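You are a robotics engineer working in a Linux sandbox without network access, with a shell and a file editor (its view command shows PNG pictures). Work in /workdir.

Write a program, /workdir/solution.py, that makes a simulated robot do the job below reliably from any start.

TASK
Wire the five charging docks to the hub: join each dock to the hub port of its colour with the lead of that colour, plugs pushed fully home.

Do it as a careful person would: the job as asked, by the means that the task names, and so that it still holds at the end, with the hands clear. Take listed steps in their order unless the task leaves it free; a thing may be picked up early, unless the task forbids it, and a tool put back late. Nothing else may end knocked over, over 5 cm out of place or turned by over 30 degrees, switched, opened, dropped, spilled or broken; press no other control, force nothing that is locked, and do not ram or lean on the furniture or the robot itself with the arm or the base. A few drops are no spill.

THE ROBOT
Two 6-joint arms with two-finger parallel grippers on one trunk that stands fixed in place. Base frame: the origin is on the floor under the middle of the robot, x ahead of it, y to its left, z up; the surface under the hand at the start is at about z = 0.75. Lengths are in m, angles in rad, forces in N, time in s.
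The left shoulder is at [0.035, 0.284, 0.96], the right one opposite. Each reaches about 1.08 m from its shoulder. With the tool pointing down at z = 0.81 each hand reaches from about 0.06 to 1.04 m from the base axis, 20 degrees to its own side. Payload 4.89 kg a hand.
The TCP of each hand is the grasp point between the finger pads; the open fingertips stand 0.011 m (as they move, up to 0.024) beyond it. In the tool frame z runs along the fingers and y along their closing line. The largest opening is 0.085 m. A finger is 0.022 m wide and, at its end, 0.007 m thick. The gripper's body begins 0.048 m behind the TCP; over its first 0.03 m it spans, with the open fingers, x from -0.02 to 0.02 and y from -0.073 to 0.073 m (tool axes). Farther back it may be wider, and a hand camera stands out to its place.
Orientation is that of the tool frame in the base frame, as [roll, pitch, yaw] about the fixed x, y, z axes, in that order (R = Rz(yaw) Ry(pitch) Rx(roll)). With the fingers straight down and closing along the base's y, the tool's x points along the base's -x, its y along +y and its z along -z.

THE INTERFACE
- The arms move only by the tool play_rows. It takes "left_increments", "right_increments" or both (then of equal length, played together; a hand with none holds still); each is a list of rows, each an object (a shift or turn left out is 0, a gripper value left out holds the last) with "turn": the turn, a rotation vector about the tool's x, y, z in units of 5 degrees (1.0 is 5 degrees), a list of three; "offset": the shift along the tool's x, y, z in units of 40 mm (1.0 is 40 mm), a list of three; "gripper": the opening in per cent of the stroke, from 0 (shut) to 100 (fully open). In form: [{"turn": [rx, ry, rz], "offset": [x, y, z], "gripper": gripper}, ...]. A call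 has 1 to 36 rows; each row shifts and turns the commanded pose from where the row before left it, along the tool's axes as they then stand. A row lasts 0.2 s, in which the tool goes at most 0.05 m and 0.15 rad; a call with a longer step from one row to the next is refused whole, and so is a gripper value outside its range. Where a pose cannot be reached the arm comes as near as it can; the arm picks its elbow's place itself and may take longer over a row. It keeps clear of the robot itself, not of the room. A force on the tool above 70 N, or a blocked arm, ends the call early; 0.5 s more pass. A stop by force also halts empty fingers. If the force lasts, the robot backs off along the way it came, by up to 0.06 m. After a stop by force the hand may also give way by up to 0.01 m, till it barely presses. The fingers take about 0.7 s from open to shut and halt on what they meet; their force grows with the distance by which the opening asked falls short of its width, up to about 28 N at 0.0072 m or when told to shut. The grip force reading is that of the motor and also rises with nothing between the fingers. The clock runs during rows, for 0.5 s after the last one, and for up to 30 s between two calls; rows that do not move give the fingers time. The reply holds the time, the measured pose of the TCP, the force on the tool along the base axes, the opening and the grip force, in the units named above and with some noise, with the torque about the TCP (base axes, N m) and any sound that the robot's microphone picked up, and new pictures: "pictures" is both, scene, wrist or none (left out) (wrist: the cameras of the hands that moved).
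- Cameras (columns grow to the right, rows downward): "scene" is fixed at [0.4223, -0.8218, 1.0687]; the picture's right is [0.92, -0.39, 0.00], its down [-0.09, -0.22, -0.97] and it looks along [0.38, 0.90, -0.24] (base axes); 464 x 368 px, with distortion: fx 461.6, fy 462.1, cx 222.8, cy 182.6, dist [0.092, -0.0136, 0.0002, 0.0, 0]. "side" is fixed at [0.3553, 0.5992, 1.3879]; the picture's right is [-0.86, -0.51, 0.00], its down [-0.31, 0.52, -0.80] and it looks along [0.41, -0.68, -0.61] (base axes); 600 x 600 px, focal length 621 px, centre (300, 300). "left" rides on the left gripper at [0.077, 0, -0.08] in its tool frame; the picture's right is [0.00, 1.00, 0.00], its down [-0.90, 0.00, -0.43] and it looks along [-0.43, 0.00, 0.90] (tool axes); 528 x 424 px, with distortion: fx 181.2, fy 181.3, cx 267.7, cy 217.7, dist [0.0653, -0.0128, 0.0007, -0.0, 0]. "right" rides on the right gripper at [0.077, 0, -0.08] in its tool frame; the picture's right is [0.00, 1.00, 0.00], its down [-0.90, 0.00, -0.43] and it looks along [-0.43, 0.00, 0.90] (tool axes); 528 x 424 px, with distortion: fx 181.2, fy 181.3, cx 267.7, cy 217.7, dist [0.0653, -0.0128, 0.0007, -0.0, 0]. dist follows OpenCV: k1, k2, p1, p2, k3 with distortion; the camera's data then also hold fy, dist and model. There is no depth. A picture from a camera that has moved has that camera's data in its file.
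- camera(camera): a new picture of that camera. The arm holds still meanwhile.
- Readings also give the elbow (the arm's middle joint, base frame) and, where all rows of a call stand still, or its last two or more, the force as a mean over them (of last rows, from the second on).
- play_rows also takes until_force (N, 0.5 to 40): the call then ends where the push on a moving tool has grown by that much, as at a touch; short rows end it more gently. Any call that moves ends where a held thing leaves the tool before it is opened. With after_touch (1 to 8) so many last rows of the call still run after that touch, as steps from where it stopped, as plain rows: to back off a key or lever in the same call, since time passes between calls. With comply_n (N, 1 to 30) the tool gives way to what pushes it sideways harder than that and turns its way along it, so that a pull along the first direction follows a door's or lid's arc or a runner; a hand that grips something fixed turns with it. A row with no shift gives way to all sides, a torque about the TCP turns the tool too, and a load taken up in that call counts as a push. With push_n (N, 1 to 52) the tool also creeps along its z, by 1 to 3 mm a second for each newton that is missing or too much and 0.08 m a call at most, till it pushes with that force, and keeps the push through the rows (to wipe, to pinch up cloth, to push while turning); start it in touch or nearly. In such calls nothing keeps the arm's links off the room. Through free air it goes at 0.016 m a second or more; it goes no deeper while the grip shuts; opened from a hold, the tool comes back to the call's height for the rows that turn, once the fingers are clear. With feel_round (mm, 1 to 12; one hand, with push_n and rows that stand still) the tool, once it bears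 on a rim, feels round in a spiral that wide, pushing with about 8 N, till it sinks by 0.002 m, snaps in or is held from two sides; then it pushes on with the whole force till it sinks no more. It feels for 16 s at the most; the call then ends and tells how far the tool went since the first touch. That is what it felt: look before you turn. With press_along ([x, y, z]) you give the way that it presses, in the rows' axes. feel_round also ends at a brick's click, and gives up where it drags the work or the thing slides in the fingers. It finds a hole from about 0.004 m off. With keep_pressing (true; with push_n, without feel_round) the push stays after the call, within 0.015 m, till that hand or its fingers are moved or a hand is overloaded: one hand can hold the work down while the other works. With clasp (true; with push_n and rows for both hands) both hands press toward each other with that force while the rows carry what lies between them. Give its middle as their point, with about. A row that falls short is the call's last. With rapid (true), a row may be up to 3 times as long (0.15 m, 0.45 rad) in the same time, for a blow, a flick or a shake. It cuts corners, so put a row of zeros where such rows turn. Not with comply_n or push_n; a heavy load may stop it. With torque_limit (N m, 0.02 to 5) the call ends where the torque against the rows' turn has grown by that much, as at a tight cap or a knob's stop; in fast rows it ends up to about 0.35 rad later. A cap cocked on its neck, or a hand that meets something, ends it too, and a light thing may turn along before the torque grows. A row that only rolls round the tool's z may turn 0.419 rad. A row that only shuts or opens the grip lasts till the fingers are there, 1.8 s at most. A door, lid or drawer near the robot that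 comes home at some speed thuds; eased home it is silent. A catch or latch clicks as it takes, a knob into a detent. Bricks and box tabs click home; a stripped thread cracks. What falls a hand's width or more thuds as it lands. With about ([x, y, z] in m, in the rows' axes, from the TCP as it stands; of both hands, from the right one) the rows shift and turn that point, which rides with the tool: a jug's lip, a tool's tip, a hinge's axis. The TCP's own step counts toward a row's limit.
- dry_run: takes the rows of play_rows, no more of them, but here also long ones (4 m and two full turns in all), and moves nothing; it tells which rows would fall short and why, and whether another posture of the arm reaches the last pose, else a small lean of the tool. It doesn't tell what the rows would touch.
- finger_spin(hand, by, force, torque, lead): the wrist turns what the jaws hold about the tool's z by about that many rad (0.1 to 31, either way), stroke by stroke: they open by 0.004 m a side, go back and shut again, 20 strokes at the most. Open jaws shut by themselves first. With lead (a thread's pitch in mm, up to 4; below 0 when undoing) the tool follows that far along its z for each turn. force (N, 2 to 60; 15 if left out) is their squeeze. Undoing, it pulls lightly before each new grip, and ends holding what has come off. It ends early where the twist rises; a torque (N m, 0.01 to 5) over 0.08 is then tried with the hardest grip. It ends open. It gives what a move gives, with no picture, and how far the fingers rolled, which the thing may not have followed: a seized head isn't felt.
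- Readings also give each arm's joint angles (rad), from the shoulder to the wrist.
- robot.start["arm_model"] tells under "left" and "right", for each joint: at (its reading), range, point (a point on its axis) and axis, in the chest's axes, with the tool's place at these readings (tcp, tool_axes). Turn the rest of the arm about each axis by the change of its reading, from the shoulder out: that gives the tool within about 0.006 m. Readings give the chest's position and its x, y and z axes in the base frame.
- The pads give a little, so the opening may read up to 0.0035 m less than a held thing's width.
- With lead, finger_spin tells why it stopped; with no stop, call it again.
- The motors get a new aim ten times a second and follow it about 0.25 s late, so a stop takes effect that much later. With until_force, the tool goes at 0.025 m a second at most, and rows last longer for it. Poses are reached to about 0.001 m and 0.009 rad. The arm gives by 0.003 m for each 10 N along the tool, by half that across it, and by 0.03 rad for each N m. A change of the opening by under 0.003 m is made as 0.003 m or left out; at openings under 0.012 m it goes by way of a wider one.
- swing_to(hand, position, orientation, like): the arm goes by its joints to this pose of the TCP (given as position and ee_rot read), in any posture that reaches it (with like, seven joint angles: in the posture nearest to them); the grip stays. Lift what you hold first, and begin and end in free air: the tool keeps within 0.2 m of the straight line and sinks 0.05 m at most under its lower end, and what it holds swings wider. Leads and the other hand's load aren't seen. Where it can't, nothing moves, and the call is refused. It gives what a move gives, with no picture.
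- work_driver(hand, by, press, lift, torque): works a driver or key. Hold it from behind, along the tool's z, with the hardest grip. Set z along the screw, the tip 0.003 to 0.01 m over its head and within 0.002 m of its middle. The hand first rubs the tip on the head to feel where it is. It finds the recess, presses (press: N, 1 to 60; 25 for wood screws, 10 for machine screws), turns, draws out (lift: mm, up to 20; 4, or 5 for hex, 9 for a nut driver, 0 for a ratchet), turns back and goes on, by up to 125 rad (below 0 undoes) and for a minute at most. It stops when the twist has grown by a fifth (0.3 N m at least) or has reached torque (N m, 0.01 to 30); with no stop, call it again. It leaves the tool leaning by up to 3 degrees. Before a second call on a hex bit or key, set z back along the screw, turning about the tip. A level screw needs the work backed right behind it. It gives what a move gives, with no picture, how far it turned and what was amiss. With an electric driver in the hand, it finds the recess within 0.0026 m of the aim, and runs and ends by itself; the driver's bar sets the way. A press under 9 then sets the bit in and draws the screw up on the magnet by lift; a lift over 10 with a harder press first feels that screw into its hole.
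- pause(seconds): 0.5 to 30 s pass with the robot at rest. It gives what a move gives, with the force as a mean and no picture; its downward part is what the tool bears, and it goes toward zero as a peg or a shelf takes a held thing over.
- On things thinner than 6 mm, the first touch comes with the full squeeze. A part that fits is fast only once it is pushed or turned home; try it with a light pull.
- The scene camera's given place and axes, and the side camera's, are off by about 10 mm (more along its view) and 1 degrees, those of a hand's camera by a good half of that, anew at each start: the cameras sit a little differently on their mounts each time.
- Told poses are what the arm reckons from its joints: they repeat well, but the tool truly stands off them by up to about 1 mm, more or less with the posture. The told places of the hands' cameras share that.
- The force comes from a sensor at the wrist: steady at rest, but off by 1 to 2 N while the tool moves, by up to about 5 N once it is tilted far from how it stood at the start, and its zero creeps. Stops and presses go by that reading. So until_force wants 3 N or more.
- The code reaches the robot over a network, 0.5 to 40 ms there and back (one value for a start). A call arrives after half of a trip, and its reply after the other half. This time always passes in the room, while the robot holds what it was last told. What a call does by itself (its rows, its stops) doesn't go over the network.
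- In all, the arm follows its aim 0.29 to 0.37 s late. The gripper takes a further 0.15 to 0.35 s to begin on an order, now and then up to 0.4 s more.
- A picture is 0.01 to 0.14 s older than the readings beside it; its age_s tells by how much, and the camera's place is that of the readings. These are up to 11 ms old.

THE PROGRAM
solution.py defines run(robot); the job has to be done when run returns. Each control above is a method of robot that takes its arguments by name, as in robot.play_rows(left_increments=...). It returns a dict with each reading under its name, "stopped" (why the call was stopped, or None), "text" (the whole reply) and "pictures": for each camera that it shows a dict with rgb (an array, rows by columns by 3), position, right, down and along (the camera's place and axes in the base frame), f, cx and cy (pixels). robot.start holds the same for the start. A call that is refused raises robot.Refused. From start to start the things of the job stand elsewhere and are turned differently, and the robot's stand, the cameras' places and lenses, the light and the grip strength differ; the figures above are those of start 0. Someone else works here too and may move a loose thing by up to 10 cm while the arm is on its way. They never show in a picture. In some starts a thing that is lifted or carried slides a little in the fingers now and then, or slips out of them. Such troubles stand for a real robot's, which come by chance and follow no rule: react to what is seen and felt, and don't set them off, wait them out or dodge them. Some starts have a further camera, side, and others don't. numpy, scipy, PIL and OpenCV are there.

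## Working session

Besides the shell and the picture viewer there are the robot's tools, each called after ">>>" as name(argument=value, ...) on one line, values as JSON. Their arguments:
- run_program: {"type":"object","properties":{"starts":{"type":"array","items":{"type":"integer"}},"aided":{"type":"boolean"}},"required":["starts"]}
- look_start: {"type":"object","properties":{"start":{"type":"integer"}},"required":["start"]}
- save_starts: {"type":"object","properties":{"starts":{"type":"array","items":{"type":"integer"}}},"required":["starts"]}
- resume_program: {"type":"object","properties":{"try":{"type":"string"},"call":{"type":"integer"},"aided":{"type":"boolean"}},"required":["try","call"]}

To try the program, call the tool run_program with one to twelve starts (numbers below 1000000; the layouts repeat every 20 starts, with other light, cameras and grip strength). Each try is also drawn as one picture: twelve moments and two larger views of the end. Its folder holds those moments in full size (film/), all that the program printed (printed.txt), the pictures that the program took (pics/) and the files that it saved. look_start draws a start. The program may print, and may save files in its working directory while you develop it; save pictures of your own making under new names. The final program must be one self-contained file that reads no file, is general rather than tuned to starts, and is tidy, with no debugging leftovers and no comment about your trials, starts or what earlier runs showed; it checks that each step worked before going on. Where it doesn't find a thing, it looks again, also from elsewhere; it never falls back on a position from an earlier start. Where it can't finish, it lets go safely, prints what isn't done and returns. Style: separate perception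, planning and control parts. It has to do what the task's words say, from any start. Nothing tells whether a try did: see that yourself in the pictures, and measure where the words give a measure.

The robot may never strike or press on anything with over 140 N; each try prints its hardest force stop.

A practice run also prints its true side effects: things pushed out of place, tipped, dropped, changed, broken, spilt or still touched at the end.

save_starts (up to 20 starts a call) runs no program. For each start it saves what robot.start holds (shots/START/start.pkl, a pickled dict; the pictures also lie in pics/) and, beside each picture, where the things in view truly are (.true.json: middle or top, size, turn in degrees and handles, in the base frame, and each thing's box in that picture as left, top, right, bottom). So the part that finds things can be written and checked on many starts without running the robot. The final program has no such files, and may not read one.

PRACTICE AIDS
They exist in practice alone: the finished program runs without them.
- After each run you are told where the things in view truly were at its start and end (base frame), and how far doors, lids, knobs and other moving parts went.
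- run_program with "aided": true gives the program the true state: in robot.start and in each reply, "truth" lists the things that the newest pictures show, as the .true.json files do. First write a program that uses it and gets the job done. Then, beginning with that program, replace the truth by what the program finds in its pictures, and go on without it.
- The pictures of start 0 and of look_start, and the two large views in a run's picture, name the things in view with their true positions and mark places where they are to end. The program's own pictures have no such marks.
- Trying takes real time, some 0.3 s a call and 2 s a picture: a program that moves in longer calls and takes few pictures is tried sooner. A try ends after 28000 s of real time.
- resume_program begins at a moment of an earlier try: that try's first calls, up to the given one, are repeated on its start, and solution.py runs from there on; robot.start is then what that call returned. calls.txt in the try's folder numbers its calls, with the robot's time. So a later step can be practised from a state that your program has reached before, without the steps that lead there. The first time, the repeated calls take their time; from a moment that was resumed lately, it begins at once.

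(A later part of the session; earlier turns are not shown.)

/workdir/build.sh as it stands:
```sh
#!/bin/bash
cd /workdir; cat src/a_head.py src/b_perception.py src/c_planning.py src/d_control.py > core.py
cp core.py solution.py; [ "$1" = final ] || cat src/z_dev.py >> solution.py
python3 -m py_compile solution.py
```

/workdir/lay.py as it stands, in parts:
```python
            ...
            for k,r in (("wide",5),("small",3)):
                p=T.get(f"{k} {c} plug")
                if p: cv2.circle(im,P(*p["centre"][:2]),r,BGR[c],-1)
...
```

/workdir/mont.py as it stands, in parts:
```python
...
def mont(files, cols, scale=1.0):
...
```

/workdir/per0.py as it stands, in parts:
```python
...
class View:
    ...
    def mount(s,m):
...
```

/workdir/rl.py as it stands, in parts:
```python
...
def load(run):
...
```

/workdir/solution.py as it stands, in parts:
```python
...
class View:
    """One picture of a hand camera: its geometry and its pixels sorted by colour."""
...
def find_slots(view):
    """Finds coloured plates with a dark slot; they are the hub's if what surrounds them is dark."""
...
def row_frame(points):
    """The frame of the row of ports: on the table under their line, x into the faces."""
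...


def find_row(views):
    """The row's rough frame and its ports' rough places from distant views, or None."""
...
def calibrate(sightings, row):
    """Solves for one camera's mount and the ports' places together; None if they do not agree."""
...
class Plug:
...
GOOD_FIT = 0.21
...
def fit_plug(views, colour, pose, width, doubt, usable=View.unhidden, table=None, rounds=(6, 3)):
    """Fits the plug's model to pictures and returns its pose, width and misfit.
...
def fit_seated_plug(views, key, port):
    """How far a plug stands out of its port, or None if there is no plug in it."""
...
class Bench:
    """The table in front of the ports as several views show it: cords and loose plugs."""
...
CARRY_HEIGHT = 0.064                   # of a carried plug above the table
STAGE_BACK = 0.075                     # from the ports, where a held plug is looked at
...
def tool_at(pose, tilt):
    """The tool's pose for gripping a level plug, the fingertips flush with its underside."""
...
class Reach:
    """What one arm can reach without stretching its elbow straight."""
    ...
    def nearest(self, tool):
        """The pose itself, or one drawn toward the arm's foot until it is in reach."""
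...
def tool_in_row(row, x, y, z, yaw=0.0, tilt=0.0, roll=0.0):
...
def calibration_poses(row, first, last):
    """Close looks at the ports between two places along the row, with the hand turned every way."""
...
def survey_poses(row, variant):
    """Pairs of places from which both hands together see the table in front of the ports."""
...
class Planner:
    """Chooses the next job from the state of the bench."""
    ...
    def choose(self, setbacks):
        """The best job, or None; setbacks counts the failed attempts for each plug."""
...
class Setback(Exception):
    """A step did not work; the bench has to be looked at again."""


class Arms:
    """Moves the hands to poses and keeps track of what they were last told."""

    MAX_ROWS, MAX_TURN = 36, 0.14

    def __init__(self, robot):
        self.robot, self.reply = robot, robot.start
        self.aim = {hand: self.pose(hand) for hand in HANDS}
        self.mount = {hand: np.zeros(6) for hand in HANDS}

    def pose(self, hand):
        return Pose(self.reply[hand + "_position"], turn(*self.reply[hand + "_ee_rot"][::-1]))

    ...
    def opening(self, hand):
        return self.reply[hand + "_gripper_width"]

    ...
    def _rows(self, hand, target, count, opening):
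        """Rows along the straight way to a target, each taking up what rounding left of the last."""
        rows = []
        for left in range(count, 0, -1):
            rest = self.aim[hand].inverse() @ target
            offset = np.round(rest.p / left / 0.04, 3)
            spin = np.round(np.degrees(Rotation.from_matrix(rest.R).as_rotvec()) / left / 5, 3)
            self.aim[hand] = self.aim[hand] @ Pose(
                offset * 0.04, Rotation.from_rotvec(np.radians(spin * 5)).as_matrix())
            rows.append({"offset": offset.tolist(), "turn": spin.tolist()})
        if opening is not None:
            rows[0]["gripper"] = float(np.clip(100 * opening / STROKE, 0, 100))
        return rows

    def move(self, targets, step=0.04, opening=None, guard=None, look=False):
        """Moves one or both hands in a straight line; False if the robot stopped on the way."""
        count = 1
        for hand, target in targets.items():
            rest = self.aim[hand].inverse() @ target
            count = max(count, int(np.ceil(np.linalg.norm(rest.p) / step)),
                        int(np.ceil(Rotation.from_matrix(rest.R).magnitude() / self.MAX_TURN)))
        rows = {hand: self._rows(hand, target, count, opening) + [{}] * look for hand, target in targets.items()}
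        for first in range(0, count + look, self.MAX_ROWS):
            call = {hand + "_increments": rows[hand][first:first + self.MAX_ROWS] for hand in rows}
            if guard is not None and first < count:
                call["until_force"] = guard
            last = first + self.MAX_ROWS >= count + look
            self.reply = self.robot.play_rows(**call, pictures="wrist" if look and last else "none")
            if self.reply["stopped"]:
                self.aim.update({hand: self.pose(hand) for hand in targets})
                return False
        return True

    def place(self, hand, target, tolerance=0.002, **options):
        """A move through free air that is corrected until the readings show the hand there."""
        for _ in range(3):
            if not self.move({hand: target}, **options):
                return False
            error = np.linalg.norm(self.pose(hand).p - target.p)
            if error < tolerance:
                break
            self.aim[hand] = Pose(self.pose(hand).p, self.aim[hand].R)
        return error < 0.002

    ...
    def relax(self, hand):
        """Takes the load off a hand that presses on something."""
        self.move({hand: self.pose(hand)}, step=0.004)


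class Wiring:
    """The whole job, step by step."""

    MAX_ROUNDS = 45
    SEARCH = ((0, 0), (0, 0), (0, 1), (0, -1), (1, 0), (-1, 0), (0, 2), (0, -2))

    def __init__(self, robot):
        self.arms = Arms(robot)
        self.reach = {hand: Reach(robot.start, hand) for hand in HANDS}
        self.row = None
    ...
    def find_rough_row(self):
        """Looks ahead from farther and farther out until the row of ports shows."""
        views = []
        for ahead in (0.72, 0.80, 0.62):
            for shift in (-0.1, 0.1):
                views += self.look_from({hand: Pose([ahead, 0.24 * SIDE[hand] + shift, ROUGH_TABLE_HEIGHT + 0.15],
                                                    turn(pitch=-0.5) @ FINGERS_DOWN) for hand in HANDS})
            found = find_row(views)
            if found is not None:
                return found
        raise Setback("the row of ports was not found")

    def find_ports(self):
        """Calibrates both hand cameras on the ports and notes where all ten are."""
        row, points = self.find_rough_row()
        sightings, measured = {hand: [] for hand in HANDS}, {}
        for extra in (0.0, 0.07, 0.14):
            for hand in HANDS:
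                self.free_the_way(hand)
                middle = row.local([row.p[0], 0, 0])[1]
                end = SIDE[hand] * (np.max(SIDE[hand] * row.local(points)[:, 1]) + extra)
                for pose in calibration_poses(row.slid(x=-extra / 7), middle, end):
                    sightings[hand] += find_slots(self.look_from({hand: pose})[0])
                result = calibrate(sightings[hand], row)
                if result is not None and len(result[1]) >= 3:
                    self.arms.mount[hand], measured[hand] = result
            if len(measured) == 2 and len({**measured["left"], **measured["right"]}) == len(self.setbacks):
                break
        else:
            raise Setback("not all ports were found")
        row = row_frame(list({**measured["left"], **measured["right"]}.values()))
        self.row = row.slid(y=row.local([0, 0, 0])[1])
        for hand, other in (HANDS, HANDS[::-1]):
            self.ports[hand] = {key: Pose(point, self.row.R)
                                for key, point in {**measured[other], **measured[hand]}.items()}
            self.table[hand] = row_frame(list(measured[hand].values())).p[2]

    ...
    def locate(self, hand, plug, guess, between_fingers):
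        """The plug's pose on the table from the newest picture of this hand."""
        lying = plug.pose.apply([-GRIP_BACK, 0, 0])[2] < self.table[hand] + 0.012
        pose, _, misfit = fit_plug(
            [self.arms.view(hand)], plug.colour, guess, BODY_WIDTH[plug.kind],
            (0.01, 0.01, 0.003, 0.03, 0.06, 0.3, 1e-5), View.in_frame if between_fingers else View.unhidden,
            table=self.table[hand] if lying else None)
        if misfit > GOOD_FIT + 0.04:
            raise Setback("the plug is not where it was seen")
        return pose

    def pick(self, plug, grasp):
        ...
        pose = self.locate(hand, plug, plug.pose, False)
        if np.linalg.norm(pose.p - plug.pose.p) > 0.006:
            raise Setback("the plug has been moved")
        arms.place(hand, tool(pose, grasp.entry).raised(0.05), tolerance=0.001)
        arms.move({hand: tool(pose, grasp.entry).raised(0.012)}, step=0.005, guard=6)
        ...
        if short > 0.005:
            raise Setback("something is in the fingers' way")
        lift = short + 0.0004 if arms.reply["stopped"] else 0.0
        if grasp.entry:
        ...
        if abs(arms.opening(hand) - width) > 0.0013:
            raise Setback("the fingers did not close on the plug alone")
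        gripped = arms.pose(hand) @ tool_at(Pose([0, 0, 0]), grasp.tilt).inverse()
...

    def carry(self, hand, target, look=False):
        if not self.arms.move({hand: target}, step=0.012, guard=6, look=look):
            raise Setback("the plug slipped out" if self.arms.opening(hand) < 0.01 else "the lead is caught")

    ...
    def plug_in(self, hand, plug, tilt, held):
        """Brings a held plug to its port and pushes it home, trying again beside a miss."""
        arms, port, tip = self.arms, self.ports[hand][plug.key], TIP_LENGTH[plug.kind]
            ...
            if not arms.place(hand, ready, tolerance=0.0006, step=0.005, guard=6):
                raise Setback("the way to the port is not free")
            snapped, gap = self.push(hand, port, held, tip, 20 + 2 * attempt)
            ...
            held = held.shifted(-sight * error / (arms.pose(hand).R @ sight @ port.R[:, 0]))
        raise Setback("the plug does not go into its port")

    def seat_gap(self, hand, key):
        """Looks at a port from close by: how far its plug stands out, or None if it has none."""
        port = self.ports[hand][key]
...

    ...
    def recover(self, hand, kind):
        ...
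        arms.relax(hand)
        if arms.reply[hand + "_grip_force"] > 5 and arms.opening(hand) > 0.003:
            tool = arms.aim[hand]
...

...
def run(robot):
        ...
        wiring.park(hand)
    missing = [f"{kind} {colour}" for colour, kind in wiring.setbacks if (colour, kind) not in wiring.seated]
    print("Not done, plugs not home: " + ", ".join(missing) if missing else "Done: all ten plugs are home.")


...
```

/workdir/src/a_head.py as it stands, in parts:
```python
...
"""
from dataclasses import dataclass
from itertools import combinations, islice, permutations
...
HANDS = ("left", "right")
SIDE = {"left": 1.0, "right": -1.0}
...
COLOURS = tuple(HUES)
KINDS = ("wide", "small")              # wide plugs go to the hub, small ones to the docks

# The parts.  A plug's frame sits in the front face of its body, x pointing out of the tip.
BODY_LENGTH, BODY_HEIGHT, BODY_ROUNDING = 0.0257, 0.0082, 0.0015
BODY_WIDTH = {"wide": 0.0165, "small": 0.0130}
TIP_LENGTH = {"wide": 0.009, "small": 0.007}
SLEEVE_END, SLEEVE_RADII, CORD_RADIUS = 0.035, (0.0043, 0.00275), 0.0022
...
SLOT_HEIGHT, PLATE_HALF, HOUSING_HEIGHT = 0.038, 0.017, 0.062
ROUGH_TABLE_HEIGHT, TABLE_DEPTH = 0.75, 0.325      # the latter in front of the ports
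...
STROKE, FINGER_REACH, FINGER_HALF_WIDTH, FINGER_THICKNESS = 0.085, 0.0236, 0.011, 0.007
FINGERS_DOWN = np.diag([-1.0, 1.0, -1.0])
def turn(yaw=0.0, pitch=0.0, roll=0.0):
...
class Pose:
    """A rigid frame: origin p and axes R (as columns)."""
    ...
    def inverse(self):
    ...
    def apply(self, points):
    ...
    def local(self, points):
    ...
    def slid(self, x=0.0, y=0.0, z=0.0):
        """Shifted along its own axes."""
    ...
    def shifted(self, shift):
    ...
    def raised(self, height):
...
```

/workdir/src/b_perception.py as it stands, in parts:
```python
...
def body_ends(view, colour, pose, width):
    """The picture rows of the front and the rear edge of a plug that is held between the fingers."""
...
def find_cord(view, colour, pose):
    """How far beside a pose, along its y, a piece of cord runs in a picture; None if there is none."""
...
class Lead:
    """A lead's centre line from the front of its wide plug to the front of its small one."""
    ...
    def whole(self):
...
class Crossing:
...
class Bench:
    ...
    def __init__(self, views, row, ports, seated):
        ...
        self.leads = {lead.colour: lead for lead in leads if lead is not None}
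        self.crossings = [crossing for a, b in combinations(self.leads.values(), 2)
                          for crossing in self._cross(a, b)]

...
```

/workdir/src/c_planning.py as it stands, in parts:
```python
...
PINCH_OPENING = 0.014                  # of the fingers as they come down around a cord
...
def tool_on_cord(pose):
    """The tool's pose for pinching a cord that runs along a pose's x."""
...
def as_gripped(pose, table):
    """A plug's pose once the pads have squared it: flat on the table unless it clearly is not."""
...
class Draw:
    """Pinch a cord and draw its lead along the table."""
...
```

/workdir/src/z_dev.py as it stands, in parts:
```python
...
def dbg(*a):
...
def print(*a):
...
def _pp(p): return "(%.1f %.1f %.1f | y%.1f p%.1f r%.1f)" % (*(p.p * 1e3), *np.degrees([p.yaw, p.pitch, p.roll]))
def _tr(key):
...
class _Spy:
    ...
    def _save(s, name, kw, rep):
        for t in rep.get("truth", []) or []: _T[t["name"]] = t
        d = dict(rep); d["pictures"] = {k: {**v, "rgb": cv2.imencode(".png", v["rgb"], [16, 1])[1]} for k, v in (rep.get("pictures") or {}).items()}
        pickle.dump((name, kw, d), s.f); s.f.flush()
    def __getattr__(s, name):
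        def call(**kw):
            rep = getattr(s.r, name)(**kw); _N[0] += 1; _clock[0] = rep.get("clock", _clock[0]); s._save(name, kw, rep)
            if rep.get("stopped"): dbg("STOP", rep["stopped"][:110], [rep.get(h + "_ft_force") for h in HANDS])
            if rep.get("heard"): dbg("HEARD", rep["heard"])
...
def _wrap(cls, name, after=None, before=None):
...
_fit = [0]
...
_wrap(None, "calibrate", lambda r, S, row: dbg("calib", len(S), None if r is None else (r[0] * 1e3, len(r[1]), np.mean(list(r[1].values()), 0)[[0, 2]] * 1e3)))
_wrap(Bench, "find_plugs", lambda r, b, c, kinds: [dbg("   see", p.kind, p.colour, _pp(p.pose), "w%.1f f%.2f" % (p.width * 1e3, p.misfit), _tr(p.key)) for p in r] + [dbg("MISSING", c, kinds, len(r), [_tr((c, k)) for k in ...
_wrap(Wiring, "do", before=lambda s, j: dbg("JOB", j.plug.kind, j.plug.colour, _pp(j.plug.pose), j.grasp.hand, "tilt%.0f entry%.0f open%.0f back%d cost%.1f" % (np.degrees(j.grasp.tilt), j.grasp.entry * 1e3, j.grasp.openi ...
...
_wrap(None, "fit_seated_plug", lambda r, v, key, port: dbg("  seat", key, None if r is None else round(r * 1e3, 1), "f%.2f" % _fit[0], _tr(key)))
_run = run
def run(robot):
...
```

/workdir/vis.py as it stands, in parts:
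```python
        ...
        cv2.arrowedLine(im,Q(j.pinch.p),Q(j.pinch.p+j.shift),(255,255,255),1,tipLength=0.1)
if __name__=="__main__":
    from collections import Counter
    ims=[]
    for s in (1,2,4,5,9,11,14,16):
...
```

View /workdir/v/a.png

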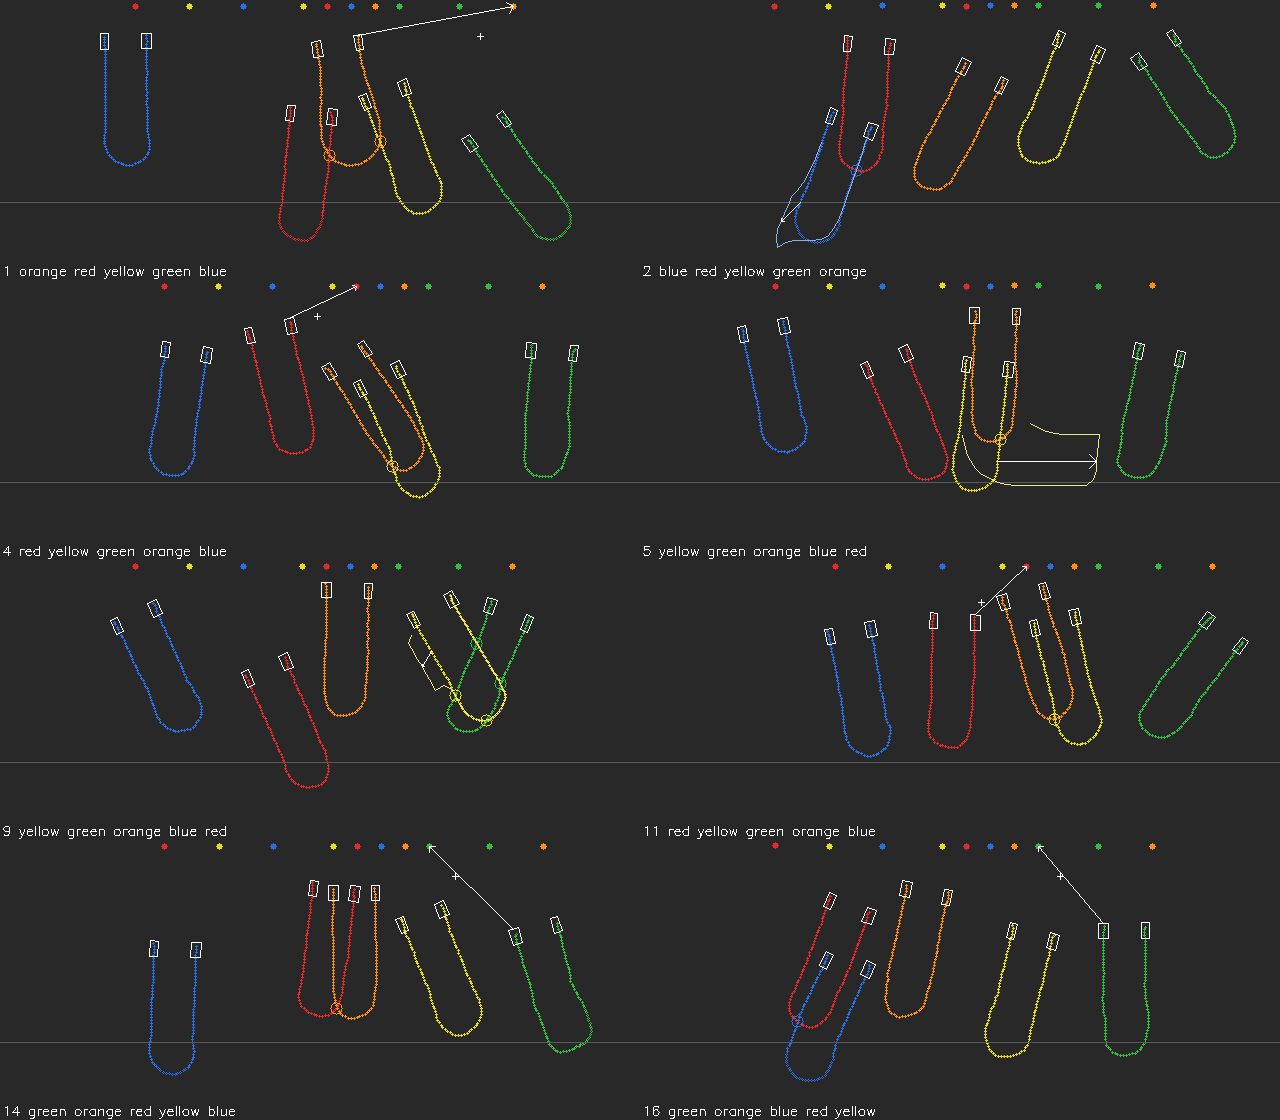

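```bash
cd /workdir; cat > src/d_control.py <<'E'
# ======================================================================================
# Control
# ======================================================================================

class Setback(Exception):
    """A step did not work; the bench has to be looked at again."""


class Caught(Setback):
    """A lead holds back the plug that is being carried."""


class Arms:
    """Moves the hands to poses and keeps track of what they were last told."""

    MAX_ROWS, MAX_TURN = 36, 0.14

    def __init__(self, robot):
        self.robot, self.reply = robot, robot.start
        self.aim = {hand: self.pose(hand) for hand in HANDS}
        self.mount = {hand: np.zeros(6) for hand in HANDS}

    def pose(self, hand):
        return Pose(self.reply[hand + "_position"], turn(*self.reply[hand + "_ee_rot"][::-1]))

    def force(self, hand):
        return np.array(self.reply[hand + "_ft_force"])

    def opening(self, hand):
        return self.reply[hand + "_gripper_width"]

    def heard(self, *sounds):
        return any(sound in str(self.reply.get("heard", "")) for sound in sounds)

    def view(self, hand):
        pictures = self.reply.get("pictures") or {}
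        if hand not in pictures:
            pictures = self.robot.camera(camera=hand)["pictures"]
        return View(pictures[hand], self.mount[hand], self.opening(hand) > 0.07)

    def _play(self, rows, look, **options):
        """Plays rows for one or both hands; False if the robot stopped on the way or refused."""
        try:
            self.reply = self.robot.play_rows(**{hand + "_increments": rows[hand] for hand in rows},
                                              pictures="wrist" if look else "none", **options)
            if not self.reply["stopped"]:
                return True
        except self.robot.Refused:
            self.reply = self.robot.pause(seconds=0.5)
        self.aim.update({hand: self.pose(hand) for hand in rows})
        return False

    def _rows(self, hand, target, count, opening):
        """Rows along the straight way to a target, each taking up what rounding left of the last."""
        rows = []
        for left in range(count, 0, -1):
            rest = self.aim[hand].inverse() @ target
            offset = np.round(rest.p / left / 0.04, 3)
            spin = np.round(np.degrees(Rotation.from_matrix(rest.R).as_rotvec()) / left / 5, 3)
            self.aim[hand] = self.aim[hand] @ Pose(
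                offset * 0.04, Rotation.from_rotvec(np.radians(spin * 5)).as_matrix())
            rows.append({"offset": offset.tolist(), "turn": spin.tolist()})
        if opening is not None:
            rows[0]["gripper"] = float(100 * opening / STROKE)
        return rows

    def move(self, targets, step=0.04, opening=None, guard=None, look=False):
        """Moves one or both hands in a straight line; False if the robot stopped on the way."""
        count = 1
        for hand, target in targets.items():
            rest = self.aim[hand].inverse() @ target
            count = max(count, int(np.ceil(np.linalg.norm(rest.p) / step)),
                        int(np.ceil(Rotation.from_matrix(rest.R).magnitude() / self.MAX_TURN)))
        rows = {hand: self._rows(hand, target, count, opening) + [{}] * look for hand, target in targets.items()}
        for first in range(0, count + look, self.MAX_ROWS):
            last = first + self.MAX_ROWS
            options = {"until_force": guard} if guard is not None and first < count else {}
            if not self._play({hand: rows[hand][first:last] for hand in rows}, look and last >= count + look, **options):
                return False
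        return True

    def place(self, hand, target, tolerance=0.002, **options):
        """A move through free air that is corrected until the readings show the hand there."""
        for _ in range(3):
            if not self.move({hand: target}, **options):
                return False
            error = np.linalg.norm(self.pose(hand).p - target.p)
            if error < tolerance:
                break
            self.aim[hand] = Pose(self.pose(hand).p, self.aim[hand].R)
        return error < 0.002

    def grip(self, hand, opening, look=False):
        self._play({hand: [{"gripper": float(100 * opening / STROKE)}, {}]}, look)

    def relax(self, hand):
        """Takes the load off a hand that presses on something."""
        self.move({hand: self.pose(hand)}, step=0.004)


@dataclass
class Hold:
    """A plug in the fingers: its pose in the tool's frame and its edges in the hand's picture."""
    pose: Pose
    edges: np.ndarray


class Wiring:
    """The whole job, step by step."""

    MAX_JOBS = 70
    SEARCH = ((0, 0), (0, 1), (0, -1), (1, 0), (-1, 0))     # aims at a port, in steps across and upward
    HOME = 0.001                                            # a plug that stands out less looks home

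    def __init__(self, robot):
        self.arms = Arms(robot)
        self.reach = {hand: Reach(robot.start, hand) for hand in HANDS}
        self.row = None
        self.ports, self.table = {}, {}     # by hand, as that hand's own camera measured them
        self.seated, self.last_lifted = set(), None
        self.failures, self.draws = Counter(), Counter()

    # ---- looking ---------------------------------------------------------------------

    def park(self, hand):
        place = Pose([0.55, 0.48 * SIDE[hand], ROUGH_TABLE_HEIGHT + 0.18], FINGERS_DOWN)
        if np.linalg.norm(self.arms.aim[hand].p - place.p) > 0.01:
            self.arms.move({hand: place})

    def free_the_way(self, hand):
        self.park(HANDS[1 - HANDS.index(hand)])

    def look_from(self, poses):
        self.arms.move({hand: self.reach[hand].nearest(pose) for hand, pose in poses.items()},
                       opening=STROKE, look=True)
        return [self.arms.view(hand) for hand in poses]

    def find_rough_row(self):
        """Looks ahead from several places until the row of ports shows."""
        views = []
        for ahead in (0.72, 0.80, 0.62):
            for shift in (-0.1, 0.1):
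                views += self.look_from({hand: Pose([ahead, 0.24 * SIDE[hand] + shift, ROUGH_TABLE_HEIGHT + 0.15],
                                                    turn(pitch=-0.5) @ FINGERS_DOWN) for hand in HANDS})
            found = find_row(views)
            if found is not None:
                return found
        raise Setback("the row of ports was not found")

    def find_ports(self):
        """Calibrates both hand cameras on the ports and notes where all ten are."""
        row, points = self.find_rough_row()
        sightings, measured = {hand: [] for hand in HANDS}, {}
        for extra in (0.0, 0.07, 0.14):
            for hand in HANDS:
                self.free_the_way(hand)
                middle = row.local([row.p[0], 0, 0])[1]
                end = SIDE[hand] * (np.max(SIDE[hand] * row.local(points)[:, 1]) + extra)
                for pose in calibration_poses(row.slid(x=-extra / 7), middle, end):
                    sightings[hand] += find_slots(self.look_from({hand: pose})[0])
                result = calibrate(sightings[hand], row)
                if result is not None and len(result[1]) >= 3:
                    self.arms.mount[hand], measured[hand] = result
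            if len(measured) == 2 and len({**measured["left"], **measured["right"]}) == len(KEYS):
                break
        else:
            raise Setback("not all ports were found")
        row = row_frame(list({**measured["left"], **measured["right"]}.values()))
        self.row = row.slid(y=row.local([0, 0, 0])[1])
        for hand, other in (HANDS, HANDS[::-1]):
            self.ports[hand] = {key: Pose(point, self.row.R)
                                for key, point in {**measured[other], **measured[hand]}.items()}
            self.table[hand] = row_frame(list(measured[hand].values())).p[2]

    def survey(self, first):
        """Looks over the table, from further places while an unfinished lead is not seen whole."""
        views, wanted = [], {colour for colour, _ in set(KEYS) - self.seated}
        for variant in range(first, first + 3):
            views += [view for poses in survey_poses(self.row, variant) for view in self.look_from(poses)]
            bench = Bench(views, self.row, self.ports["right"], self.seated)
            if all(colour in bench.leads and bench.leads[colour].whole for colour in wanted):
                break
        return bench

    def seat_gap(self, key):
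        """Looks at a port from close by: how far its plug stands out, or None if it has none."""
        hand = "left" if self.ports["left"][key].p[1] > 0 else "right"
        port = self.ports[hand][key]
        self.free_the_way(hand)
        for sideways in (0.0, 0.015, -0.015):
            views = self.look_from({hand: tool_in_row(port, -0.035, sideways, 0.062, tilt=0.3)})
            gap = fit_seated_plug(views, key, port)
            if gap is not None:
                return gap
        return None

    def inspect(self, key):
        """Notes whether a plug is home, and returns how far it stands out."""
        gap = self.seat_gap(key)
        (self.seated.add if gap is not None and gap < self.HOME else self.seated.discard)(key)
        return gap

    def reconcile(self, bench):
        """Takes a close look wherever the survey disagrees with what is noted as home."""
        for lead in bench.leads.values():
            for kind, plug in lead.plugs.items():
                if plug is not None and plug.misfit < np.inf and plug.in_port != (plug.key in self.seated):
                    gap = self.inspect(plug.key)
                    if plug.in_port and gap is None:
                        lead.plugs[kind] = None
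                    elif plug.in_port:
                        plug.pose = plug.pose.slid(x=-max(gap, 0.0))

    # ---- the fingers at the table ----------------------------------------------------

    def come_down(self, hand, tool, look=False):
        """Lowers open fingers to a pose; returns by how much a touch has kept them above it."""
        arms = self.arms
        arms.place(hand, tool.raised(0.05), tolerance=0.001)
        if arms.move({hand: tool.raised(0.012)}, step=0.005, guard=6) and arms.move(
                {hand: tool}, step=0.0015, guard=4, look=look):
            return 0.0
        short = arms.pose(hand).p[2] - tool.p[2]
        if short > 0.004:
            raise Setback("something is in the fingers' way")
        return short + 0.0004

    def let_go(self, hand):
        """Opens the fingers a little and lifts them clear, giving way to whatever hangs on them."""
        arms = self.arms
        if arms.reply[hand + "_grip_force"] > 5:
            arms.grip(hand, max(arms.opening(hand) + 0.007, PINCH_OPENING))
        for _ in range(6):
            tool, idle = arms.aim[hand], arms.force(hand)
            if arms.move({hand: tool.shifted(-0.025 * tool.R[:, 2])}, step=0.005, guard=6) and arms.move(
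                    {hand: arms.aim[hand].raised(self.table[hand] + 0.11 - arms.aim[hand].p[2])}, step=0.01, guard=6):
                return
            pull = (arms.force(hand) - idle) * [1, 1, 0]
            arms.move({hand: tool}, step=0.005, guard=6)
            arms.move({hand: tool.shifted(0.02 * pull / (np.linalg.norm(pull) + 1e-6))}, step=0.004, guard=4)

    # ---- drawing a lead --------------------------------------------------------------

    def draw(self, job):
        arms, hand = self.arms, job.hand
        height = job.pinch.p[2] - self.table[hand] - CORD_RADIUS
        pinch = job.pinch.raised(-min(height + 0.002, 0.006) if height > -0.004 else -0.006)
        arms.place(hand, tool_on_cord(pinch).raised(0.05), opening=PINCH_OPENING, look=True)
        beside = find_cord(arms.view(hand), job.colour, job.pinch)
        if beside is None:
            raise Setback("the cord is not where it was seen")
        tool = tool_on_cord(pinch.slid(y=beside))
        tool = tool.raised(self.come_down(hand, tool))
        arms.move({hand: tool}, step=0.002)
        arms.grip(hand, 0.0)
        if not 0.0012 < arms.opening(hand) < 0.0065:
            raise Setback("the fingers did not close on the cord alone")
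        end = tool.shifted(job.shift)
        end = end.raised(max(self.table[hand] + FINGER_REACH + 0.002 - end.p[2], 0.0))
        top = self.table[hand] + FINGER_REACH + job.lift
        drawn = all(arms.move({hand: pose.raised(max(top - pose.p[2], 0.0))}, step=0.005, guard=5) for pose in (tool, end))
        arms.move({hand: arms.aim[hand].raised(end.p[2] - arms.aim[hand].p[2])}, step=0.004, guard=4)
        if not drawn:
            raise Caught("the lead is caught")
        self.let_go(hand)

    # ---- carrying a plug -------------------------------------------------------------

    def locate(self, hand, plug, guess, usable):
        """A plug's pose from the newest picture of this hand, at the height and pitch of a guess."""
        pose, _, misfit = fit_plug([self.arms.view(hand)], plug.colour, guess @ Pose([0, 0, 0], turn(roll=plug.pose.roll)),
                                   BODY_WIDTH[plug.kind], (0.01, *(0.01, 1e-5)[::1 - 2 * plug.on_side], 0.05,
                                                           *(1e-4, 0.3)[::1 - 2 * plug.on_side], 1e-5), usable)
        if misfit > GOOD_FIT + 0.04 or np.linalg.norm(pose.p - guess.p) > 0.008:
            raise Setback("the plug is not where it was seen")
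        return Pose([*pose.p[:2], guess.p[2]], turn(pose.yaw, guess.pitch))

    def pick(self, job):
        """Grips a plug by its body."""
        arms, hand, plug = self.arms, job.hand, job.plug
        pose = as_gripped(plug.pose, self.table[hand])
        arms.place(hand, tool_at(pose, job.tilt).raised(CARRY_HEIGHT), opening=job.opening, look=True)
        if not plug.in_port:
            pose = self.locate(hand, plug, pose, View.unhidden)
        short = self.come_down(hand, tool_at(pose, job.tilt), look=True)
        for _ in range(0 if plug.in_port else 2):
            pose = self.locate(hand, plug, pose, View.in_frame)
            tool = tool_at(pose, job.tilt).raised(short)
            off = arms.pose(hand).inverse() @ tool
            if np.linalg.norm(off.p[:2]) < 0.0015 and abs(off.yaw) < 0.12:
                break
            arms.move({hand: tool}, step=0.003, guard=6, look=True)
        along, _, up = tool_at(pose, job.tilt).p @ pose.R - arms.pose(hand).p @ pose.R
        arms.grip(hand, 0.0, look=True)
        if abs(arms.opening(hand) - plug.span) > 0.0013:
            raise Setback("the fingers did not close on the plug alone")
        held = tool_at(Pose([0, 0, 0]), job.tilt).inverse().slid(x=along, z=up)
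        return Hold(held, body_ends(arms.view(hand), plug.colour, arms.pose(hand) @ held, plug.span))

    def has_slid(self, job, hold):
        """Whether the newest picture shows the plug elsewhere in the fingers than when it was gripped."""
        view, pose = self.arms.view(job.hand), self.arms.pose(job.hand) @ hold.pose
        front, rear = np.abs(body_ends(view, job.plug.colour, pose, job.plug.span) - hold.edges)
        return rear > 2.0 or min(front, rear) > 1.2

    def take_to(self, job, target, look=False):
        """Moves a held plug through the air."""
        arrived = self.arms.move({job.hand: target}, step=0.012, guard=6, look=look)
        if self.arms.opening(job.hand) < job.plug.span - 0.003:
            raise Setback("the plug slipped out")
        if not arrived:
            raise Caught("the lead is caught")

    def rise(self, job):
        tool = self.arms.aim[job.hand]
        self.take_to(job, tool.raised(self.table[job.hand] + CARRY_HEIGHT + 0.02 - tool.p[2]))

    def lay_down(self, job, spot):
        """Lays a held plug down; one that was gripped on its side is tipped so that it falls flat."""
        arms, hand = self.arms, job.hand
        spot = as_gripped(spot, self.table[hand])
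        if job.plug.on_side:
            spot = spot.raised(0.011) @ Pose([0, 0, 0], turn(roll=0.7 * (-1) ** self.failures[job.plug.colour]))
        target = tool_at(spot, job.tilt)
        self.take_to(job, target.raised(CARRY_HEIGHT - BODY_HEIGHT / 2))
        if arms.move({hand: target.raised(0.012)}, step=0.005, guard=6):
            arms.move({hand: target.raised(0.0005)}, step=0.002, guard=4)
        self.let_go(hand)

    def push(self, job, hold, limit):
        """Pushes a held plug toward its port; True if it has gone home."""
        arms, hand, tip = self.arms, job.hand, TIP_LENGTH[job.plug.kind]
        port, idle, start = self.ports[hand][job.plug.key], arms.force(hand), arms.aim[hand]
        ahead = port.R[:, 0]

        def gap():
            return -port.local(arms.pose(hand).apply(hold.pose.p))[0]

        travel, snapped = max(gap() - tip, 0.0), False
        for _ in range(30):
            before = gap()
            travel += 0.0015
            moved = arms.move({hand: start.shifted(ahead * travel)}, step=0.002)
            force = (idle - arms.force(hand)) @ ahead
            snapped = snapped or arms.heard("snap", "click")
            if snapped and before - gap() < 0.0004 and force > 16:
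                break
            if not moved or gap() < -0.004 or force > (limit if gap() > tip - 0.0025 else 48):
                break
        return snapped or (gap() < self.HOME and not self.has_slid(job, hold))

    def plug_in(self, job, hold):
        """Brings a held plug to its port and pushes it home, trying again beside a miss."""
        arms, hand = self.arms, job.hand
        port, tip = self.ports[hand][job.plug.key], TIP_LENGTH[job.plug.kind]
        self.take_to(job, port.slid(x=-STAGE_BACK, z=CARRY_HEIGHT - SLOT_HEIGHT) @ hold.pose.inverse(), look=True)
        for attempt, offset in enumerate(self.SEARCH):
            if self.has_slid(job, hold):
                raise Setback("the plug has slid in the fingers")
            ready = port.slid(-tip - 0.005, *(0.0017 * np.array(offset))) @ hold.pose.inverse()
            if attempt == 0:
                self.take_to(job, ready.raised(CARRY_HEIGHT - SLOT_HEIGHT))
            if not arms.place(hand, ready, tolerance=0.0006, step=0.005, guard=6):
                raise Setback("the way to the port is not free")
            if self.push(job, hold, min(22 + 8 * self.failures[job.plug.colour], 48)):
                arms.relax(hand)
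                self.let_go(hand)
                return
            arms.move({hand: ready}, step=0.004, look=True)
        raise Setback("the plug does not go into its port")

    def carry(self, job):
        """Takes a plug to its port or its spot; if that fails, lays it down where it can be taken again."""
        arms, hand, plug = self.arms, job.hand, job.plug
        hold = self.pick(job)
        self.last_lifted = plug.colour
        try:
            if plug.in_port:
                arms.move({hand: arms.aim[hand].shifted(-0.03 * plug.pose.R[:, 0])}, step=0.003)
            self.rise(job)
            if job.to_port:
                self.plug_in(job, hold)
            else:
                self.lay_down(job, job.spot)
        except Setback as setback:
            if arms.opening(hand) > plug.span - 0.003:
                self.rise(job)
                self.lay_down(job, plug.pose if isinstance(setback, Caught) and not plug.in_port else job.spot)
            raise
        if job.to_port:
            self.inspect(plug.key)
            if plug.key not in self.seated:
                raise Setback("the plug is not home")
            del self.failures[plug.colour], self.draws[plug.colour]

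    # ---- the whole job ---------------------------------------------------------------

    def do(self, job):
        colour = job.colour if isinstance(job, Draw) else job.plug.colour
        self.free_the_way(job.hand)
        try:
            if isinstance(job, Draw):
                self.draws[colour] += 1
                self.draw(job)
            else:
                self.carry(job)
        except Setback as setback:
            print(f"{colour} lead: {setback}")
            self.failures[colour] += 1
            self.arms.relax(job.hand)
            self.let_go(job.hand)

    def work(self):
        self.find_ports()
        idle = 0
        for _ in range(self.MAX_JOBS):
            if len(self.seated) == len(KEYS):
                for key in sorted(KEYS, key=lambda key: self.ports["left"][key].p[1]):
                    self.inspect(key)
                if len(self.seated) == len(KEYS):
                    return
            bench = self.survey(idle + sum(self.failures.values()))
            self.reconcile(bench)
            job = Planner(bench, self.reach, self.seated, self.last_lifted).choose(self.failures, self.draws)
            idle = idle + 1 if job is None else 0
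            if idle > 2:
                return
            if job is not None:
                self.do(job)


def run(robot):
    wiring = Wiring(robot)
    try:
        wiring.work()
    except Setback as setback:
        print(setback)
    for hand in HANDS:
        wiring.park(hand)
    missing = [f"{kind} {colour}" for colour, kind in KEYS if (colour, kind) not in wiring.seated]
    print("Not done, plugs not home: " + ", ".join(missing) if missing else "Done: all ten plugs are home.")
E
python3 - <<'E'
s=open('/workdir/src/a_head.py').read()
s=s.replace("from dataclasses import dataclass","from collections import Counter\nfrom dataclasses import dataclass")
s=s.replace("small ones to the docks\n","small ones to the docks\nKEYS = tuple((colour, kind) for colour in COLOURS for kind in KINDS)\n")
open('/workdir/src/a_head.py','w').write(s)
s=open('/workdir/src/z_dev.py').read()
a=s.index('_wrap(Bench, "find_plugs"'); b=s.index("_run = run")
s=s[:a]+'''_B = open("bench.pkl", "wb"); _W = []
def _lead(L): return L.colour[0] + str(len(L.points) * 5) + "".join(" -" if p is None else " P" if p.in_port else " (%.0f %.0f %.0f y%.0f p%.0f r%.0f f%.2f)" % (*(p.pose.p * 1e3 - [0, 0, 750]), *np.degrees([p.pose.yaw, p.pose.pitch, p.pose.roll]), p.misfit) for p in L.plugs.values())
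def _pl(p): return None if p is None else dict(colour=p.colour, kind=p.kind, pose=(p.pose.p, p.pose.R), width=p.width, misfit=p.misfit, in_port=p.in_port)
def _survey(b, s, *a):
    dbg("SURVEY", len(b.views), " | ".join(_lead(L) for L in b.leads.values() if len(L.anchored) < 2 or not L.whole), "X", " ".join(x.upper[0] + ">" + x.lower[0] for x in b.crossings))
    pickle.dump(dict(n=_N[0], nviews=len(b.views), mount=s.arms.mount, row=(s.row.p, s.row.R), table=s.table, ports={h: {k: p.p for k, p in v.items()} for h, v in s.ports.items()}, seated=set(s.seated), last=s.last_lifted, failures=dict(s.failures), draws=dict(s.draws),
        leads={c: (L.points, {k: _pl(p) for k, p in L.plugs.items()}) for c, L in b.leads.items()}, crossings=[(x.lower, x.upper, x.point) for x in b.crossings], truth=dict(_T)), _B); _B.flush()
_wrap(Wiring, "survey", _survey)
def _job(s, j):
    if isinstance(j, Draw): dbg("DRAW", j.colour, j.hand, _pp(j.pinch), "by", j.shift[:2] * 1e3, "lift", j.lift)
    else: dbg("CARRY", j.plug.kind, j.plug.colour, _pp(j.plug.pose), j.hand, "tilt%.0f open%.0f" % (np.degrees(j.tilt), j.opening * 1e3), "-> port" if j.to_port else "-> spot", _pp(j.spot))
    pickle.dump(dict(n=_N[0], job=dict(colour=j.colour, pinch=(j.pinch.p, j.pinch.R), shift=j.shift) if isinstance(j, Draw) else dict(key=j.plug.key, at=j.plug.pose.p, spot=j.spot.p, to_port=j.to_port)), _B); _B.flush()
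_wrap(Wiring, "do", before=_job)
_wrap(Wiring, "locate", lambda r, s, h, p, *a: dbg("  locate", _pp(r), "f%.2f" % _fit[0], _tr(p.key), "w%.1f" % (1e3 * s.arms.opening(h))))
_E = [None]
_wrap(None, "body_ends", lambda r, *a: _E.__setitem__(0, r))
_wrap(None, "find_cord", lambda r, *a: dbg("  cord", r))
_wrap(Wiring, "come_down", lambda r, *a, **k: r and dbg("  short %.1f" % (r * 1e3)))
_wrap(Arms, "grip", lambda r, s, h, o, **k: o == 0 and dbg("  grip %.1f" % (1e3 * s.opening(h))))
_wrap(Wiring, "has_slid", lambda r, s, j, hold: dbg("  slid", r, _E[0] - hold.edges, _pp(s.arms.pose(j.hand) @ hold.pose), _tr(j.plug.key)))
_F = []
_wrap(Arms, "move", lambda r, s, t, **k: _F.append((s.pose(list(t)[0]).p[0] * 1e3, s.force(list(t)[0]), s.heard("snap"))))
_wrap(Wiring, "push", lambda r, s, *a: dbg("  push", r, " ".join("%.1f:%.0f%s" % (x, -f[0], "*" * n) for x, f, n in _F), "lat", _F[-1][1][1:]), lambda *a: _F.clear())
_wrap(None, "fit_seated_plug", lambda r, v, key, port: dbg("  seat", key, None if r is None else round(r * 1e3, 1), "f%.2f" % _fit[0], _tr(key)))
'''+s[b:]
s=s.replace('if rep.get("stopped"): dbg("STOP", rep["stopped"][:110]','if rep.get("stopped"): dbg("STOP", rep["stopped"][:75]')
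open('/workdir/src/z_dev.py','w').write(s)
E
./build.sh
cat >> solution.py <<'E'

def _run(robot):
    w = Wiring(robot); w.find_ports()
    def apex_draw(b, colour, shift, lift=0.01, index=None):
        L = b.leads[colour]; i = len(L.points) // 2 if index is None else index
        along = L.points[i + 2] - L.points[i - 2]
        pinch = Pose(L.points[i], turn(np.arctan(along[1] / (along[0] + 1e-9))))
        w.do(Draw(colour, "left" if pinch.p[1] > 0 else "right", pinch, np.array([*shift, 0.0]), lift))
    b = w.survey(0)
    apex_draw(b, "red", (-0.12, 0.0)); apex_draw(b, "green", (-0.03, -0.12)); b = w.survey(0)
    apex_draw(b, "red", (-0.02, 0.0)); apex_draw(b, "yellow", (0.0, -0.08), 0.035, 14); b = w.survey(0)
    apex_draw(b, "red", (-0.02, 0.0)); apex_draw(b, "orange", (-0.1, 0.1)); b = w.survey(0)
    apex_draw(b, "red", (-0.02, 0.0)); apex_draw(b, "blue", (0.0, 0.1), 0.01, 30); b = w.survey(0)
E
cat > vb.py <<'E'
"""python3 vb.py RUN [first last] : draws the surveys of a run with the jobs that followed"""
from vis import *
import types
def records(run):
    out=[]
    with open(f"runs/{run}/bench.pkl","rb") as f:
        while True:
            try: r=pickle.load(f)
            except EOFError: break
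            if "job" in r: out[-1]["jobs"].append(r["job"])
            else: r["jobs"]=[]; out.append(r)
    return out
def rebuild(r):
    b=types.SimpleNamespace(row=Pose(*r["row"])); b.ports={k:Pose(p,b.row.R) for k,p in r["ports"]["right"].items()}
    b.leads={c:Lead(c,pts,{k:None if p is None else Plug(**{**p,"pose":Pose(*p["pose"])}) for k,p in pl.items()}) for c,(pts,pl) in r["leads"].items()}
    b.crossings=[Crossing(*x) for x in r["crossings"]]; return b
def render(r,S=480):
    b=rebuild(r); im=np.full((int(0.53*S),int(1.07*S),3),40,np.uint8); Q=lambda p:(int((0.49-p[1])*S),int((0.915-p[0])*S))
    cv2.line(im,Q([0.572,0.6]),Q([0.572,-0.6]),(90,90,90),1)
    for k,p in b.ports.items(): cv2.circle(im,Q(p.p),3,BGR[k[0]],-1 if k in r["seated"] else 1)
    for c,L in b.leads.items():
        for p in L.points: cv2.circle(im,Q(p),1 if p[2]<0.765 else 2,BGR[c],-1)
        for k,p in L.plugs.items():
            if p is not None and not p.in_port:
                q=p.pose.apply(np.array([[0,1,0],[0,-1,0],[-1,-1,0],[-1,1,0]])*[BODY_LENGTH,BODY_WIDTH[k]/2,0])
                cv2.polylines(im,[np.array([Q(x) for x in q])],True,(255,255,255) if p.misfit<1 else (255,0,255),1)
            t=r["truth"].get(f"{k} {c} plug")
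            if t and (p is None or np.linalg.norm(p.pose.apply([-0.0135,0,0])-t["centre"])>0.006): cv2.drawMarker(im,Q(t["centre"]),BGR[c],1,9)
    for x in b.crossings: cv2.circle(im,Q(x.point),5,BGR[x.upper],1)
    for j in r["jobs"]:
        if "pinch" in j: cv2.arrowedLine(im,Q(j["pinch"][0]),Q(j["pinch"][0]+j["shift"]),(255,255,0),1,tipLength=0.1)
        else: cv2.arrowedLine(im,Q(j["at"]),Q(b.ports[j["key"]].p if j["to_port"] else j["spot"]),(255,255,255),1,tipLength=0.05)
    cv2.putText(im,str(r["n"]),(2,im.shape[0]-5),0,0.45,(255,255,255)); return im
if __name__=="__main__":
    R=records(sys.argv[1]); a,z=(int(sys.argv[2]),int(sys.argv[3])) if len(sys.argv)>3 else (0,9999)
    cv2.imwrite("v/a.png",mont([render(r) for r in R if a<=r["n"]<=z],3))
E
python3 -m py_compile solution.py
```

```text
(no output)
```

>>> run_program(starts=[0], aided=true)

```text
start 0: the program ran to its end; ended at 364 s after 167 calls; force stops 0; side effects: none; picture: runs/008_start0/film.png
truly, at the start (base frame, m): blue charging lead middle [0.61, 0.292, 0.752]; wide blue plug middle [0.721, 0.231, 0.754], turned -103.0 degrees; small blue plug middle [0.736, 0.299, 0.754], turned -103.0 degrees; red charging lead middle [0.663, 0.085, 0.752]; wide red plug middle [0.786, 0.053, 0.754], turned -89.0 degrees; small red plug middle [0.783, 0.122, 0.754], turned -89.0 degrees; orange charging lead middle [0.71, -0.045, 0.753]; wide orange plug middle [0.833, -0.006, 0.754], turned -86.0 degrees; small orange plug middle [0.829, -0.074, 0.754], turned -90.0 degrees; yellow charging lead middle [0.729, -0.128, 0.753]; wide yellow plug middle [0.84, -0.194, 0.754], turned -105.0 degrees; small yellow plug middle [0.852, -0.126, 0.754], turned -100.0 degrees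; green charging lead middle [0.667, -0.372, 0.752]; wide green plug middle [0.741, -0.268, 0.754], turned -51.0 degrees; small green plug middle [0.784, -0.324, 0.754], turned -51.0 degrees; docked smartwatch middle [0.948, -0.355, 0.814], turned -90.0 degrees
truly, at the end (base frame, m): blue charging lead middle [0.618, 0.362, 0.752]; wide blue plug middle [0.691, 0.275, 0.754], turned -135.0 degrees; small blue plug middle [0.735, 0.3, 0.754], turned -115.0 degrees; red charging lead middle [0.525, 0.087, 0.723]; wide red plug middle [0.641, 0.049, 0.755], turned -90.0 degrees; small red plug middle [0.634, 0.13, 0.755], turned -89.0 degrees; orange charging lead middle [0.6, -0.001, 0.752]; wide orange plug middle [0.724, 0.008, 0.754], turned -107.0 degrees; small orange plug middle [0.712, -0.059, 0.755], turned -89.0 degrees; yellow charging lead middle [0.694, -0.125, 0.753]; wide yellow plug middle [0.81, -0.244, 0.754], turned -128.0 degrees; small yellow plug middle [0.788, -0.104, 0.754], turned -112.0 degrees; green charging lead middle [0.621, -0.482, 0.752]; wide green plug middle [0.667, -0.355, 0.754], turned -34.0 degrees; small green plug middle [0.712, -0.409, 0.754], turned -32.0 degrees; docked smartwatch middle [0.948, 0.095, 0.814], turned -90.0 degrees
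```

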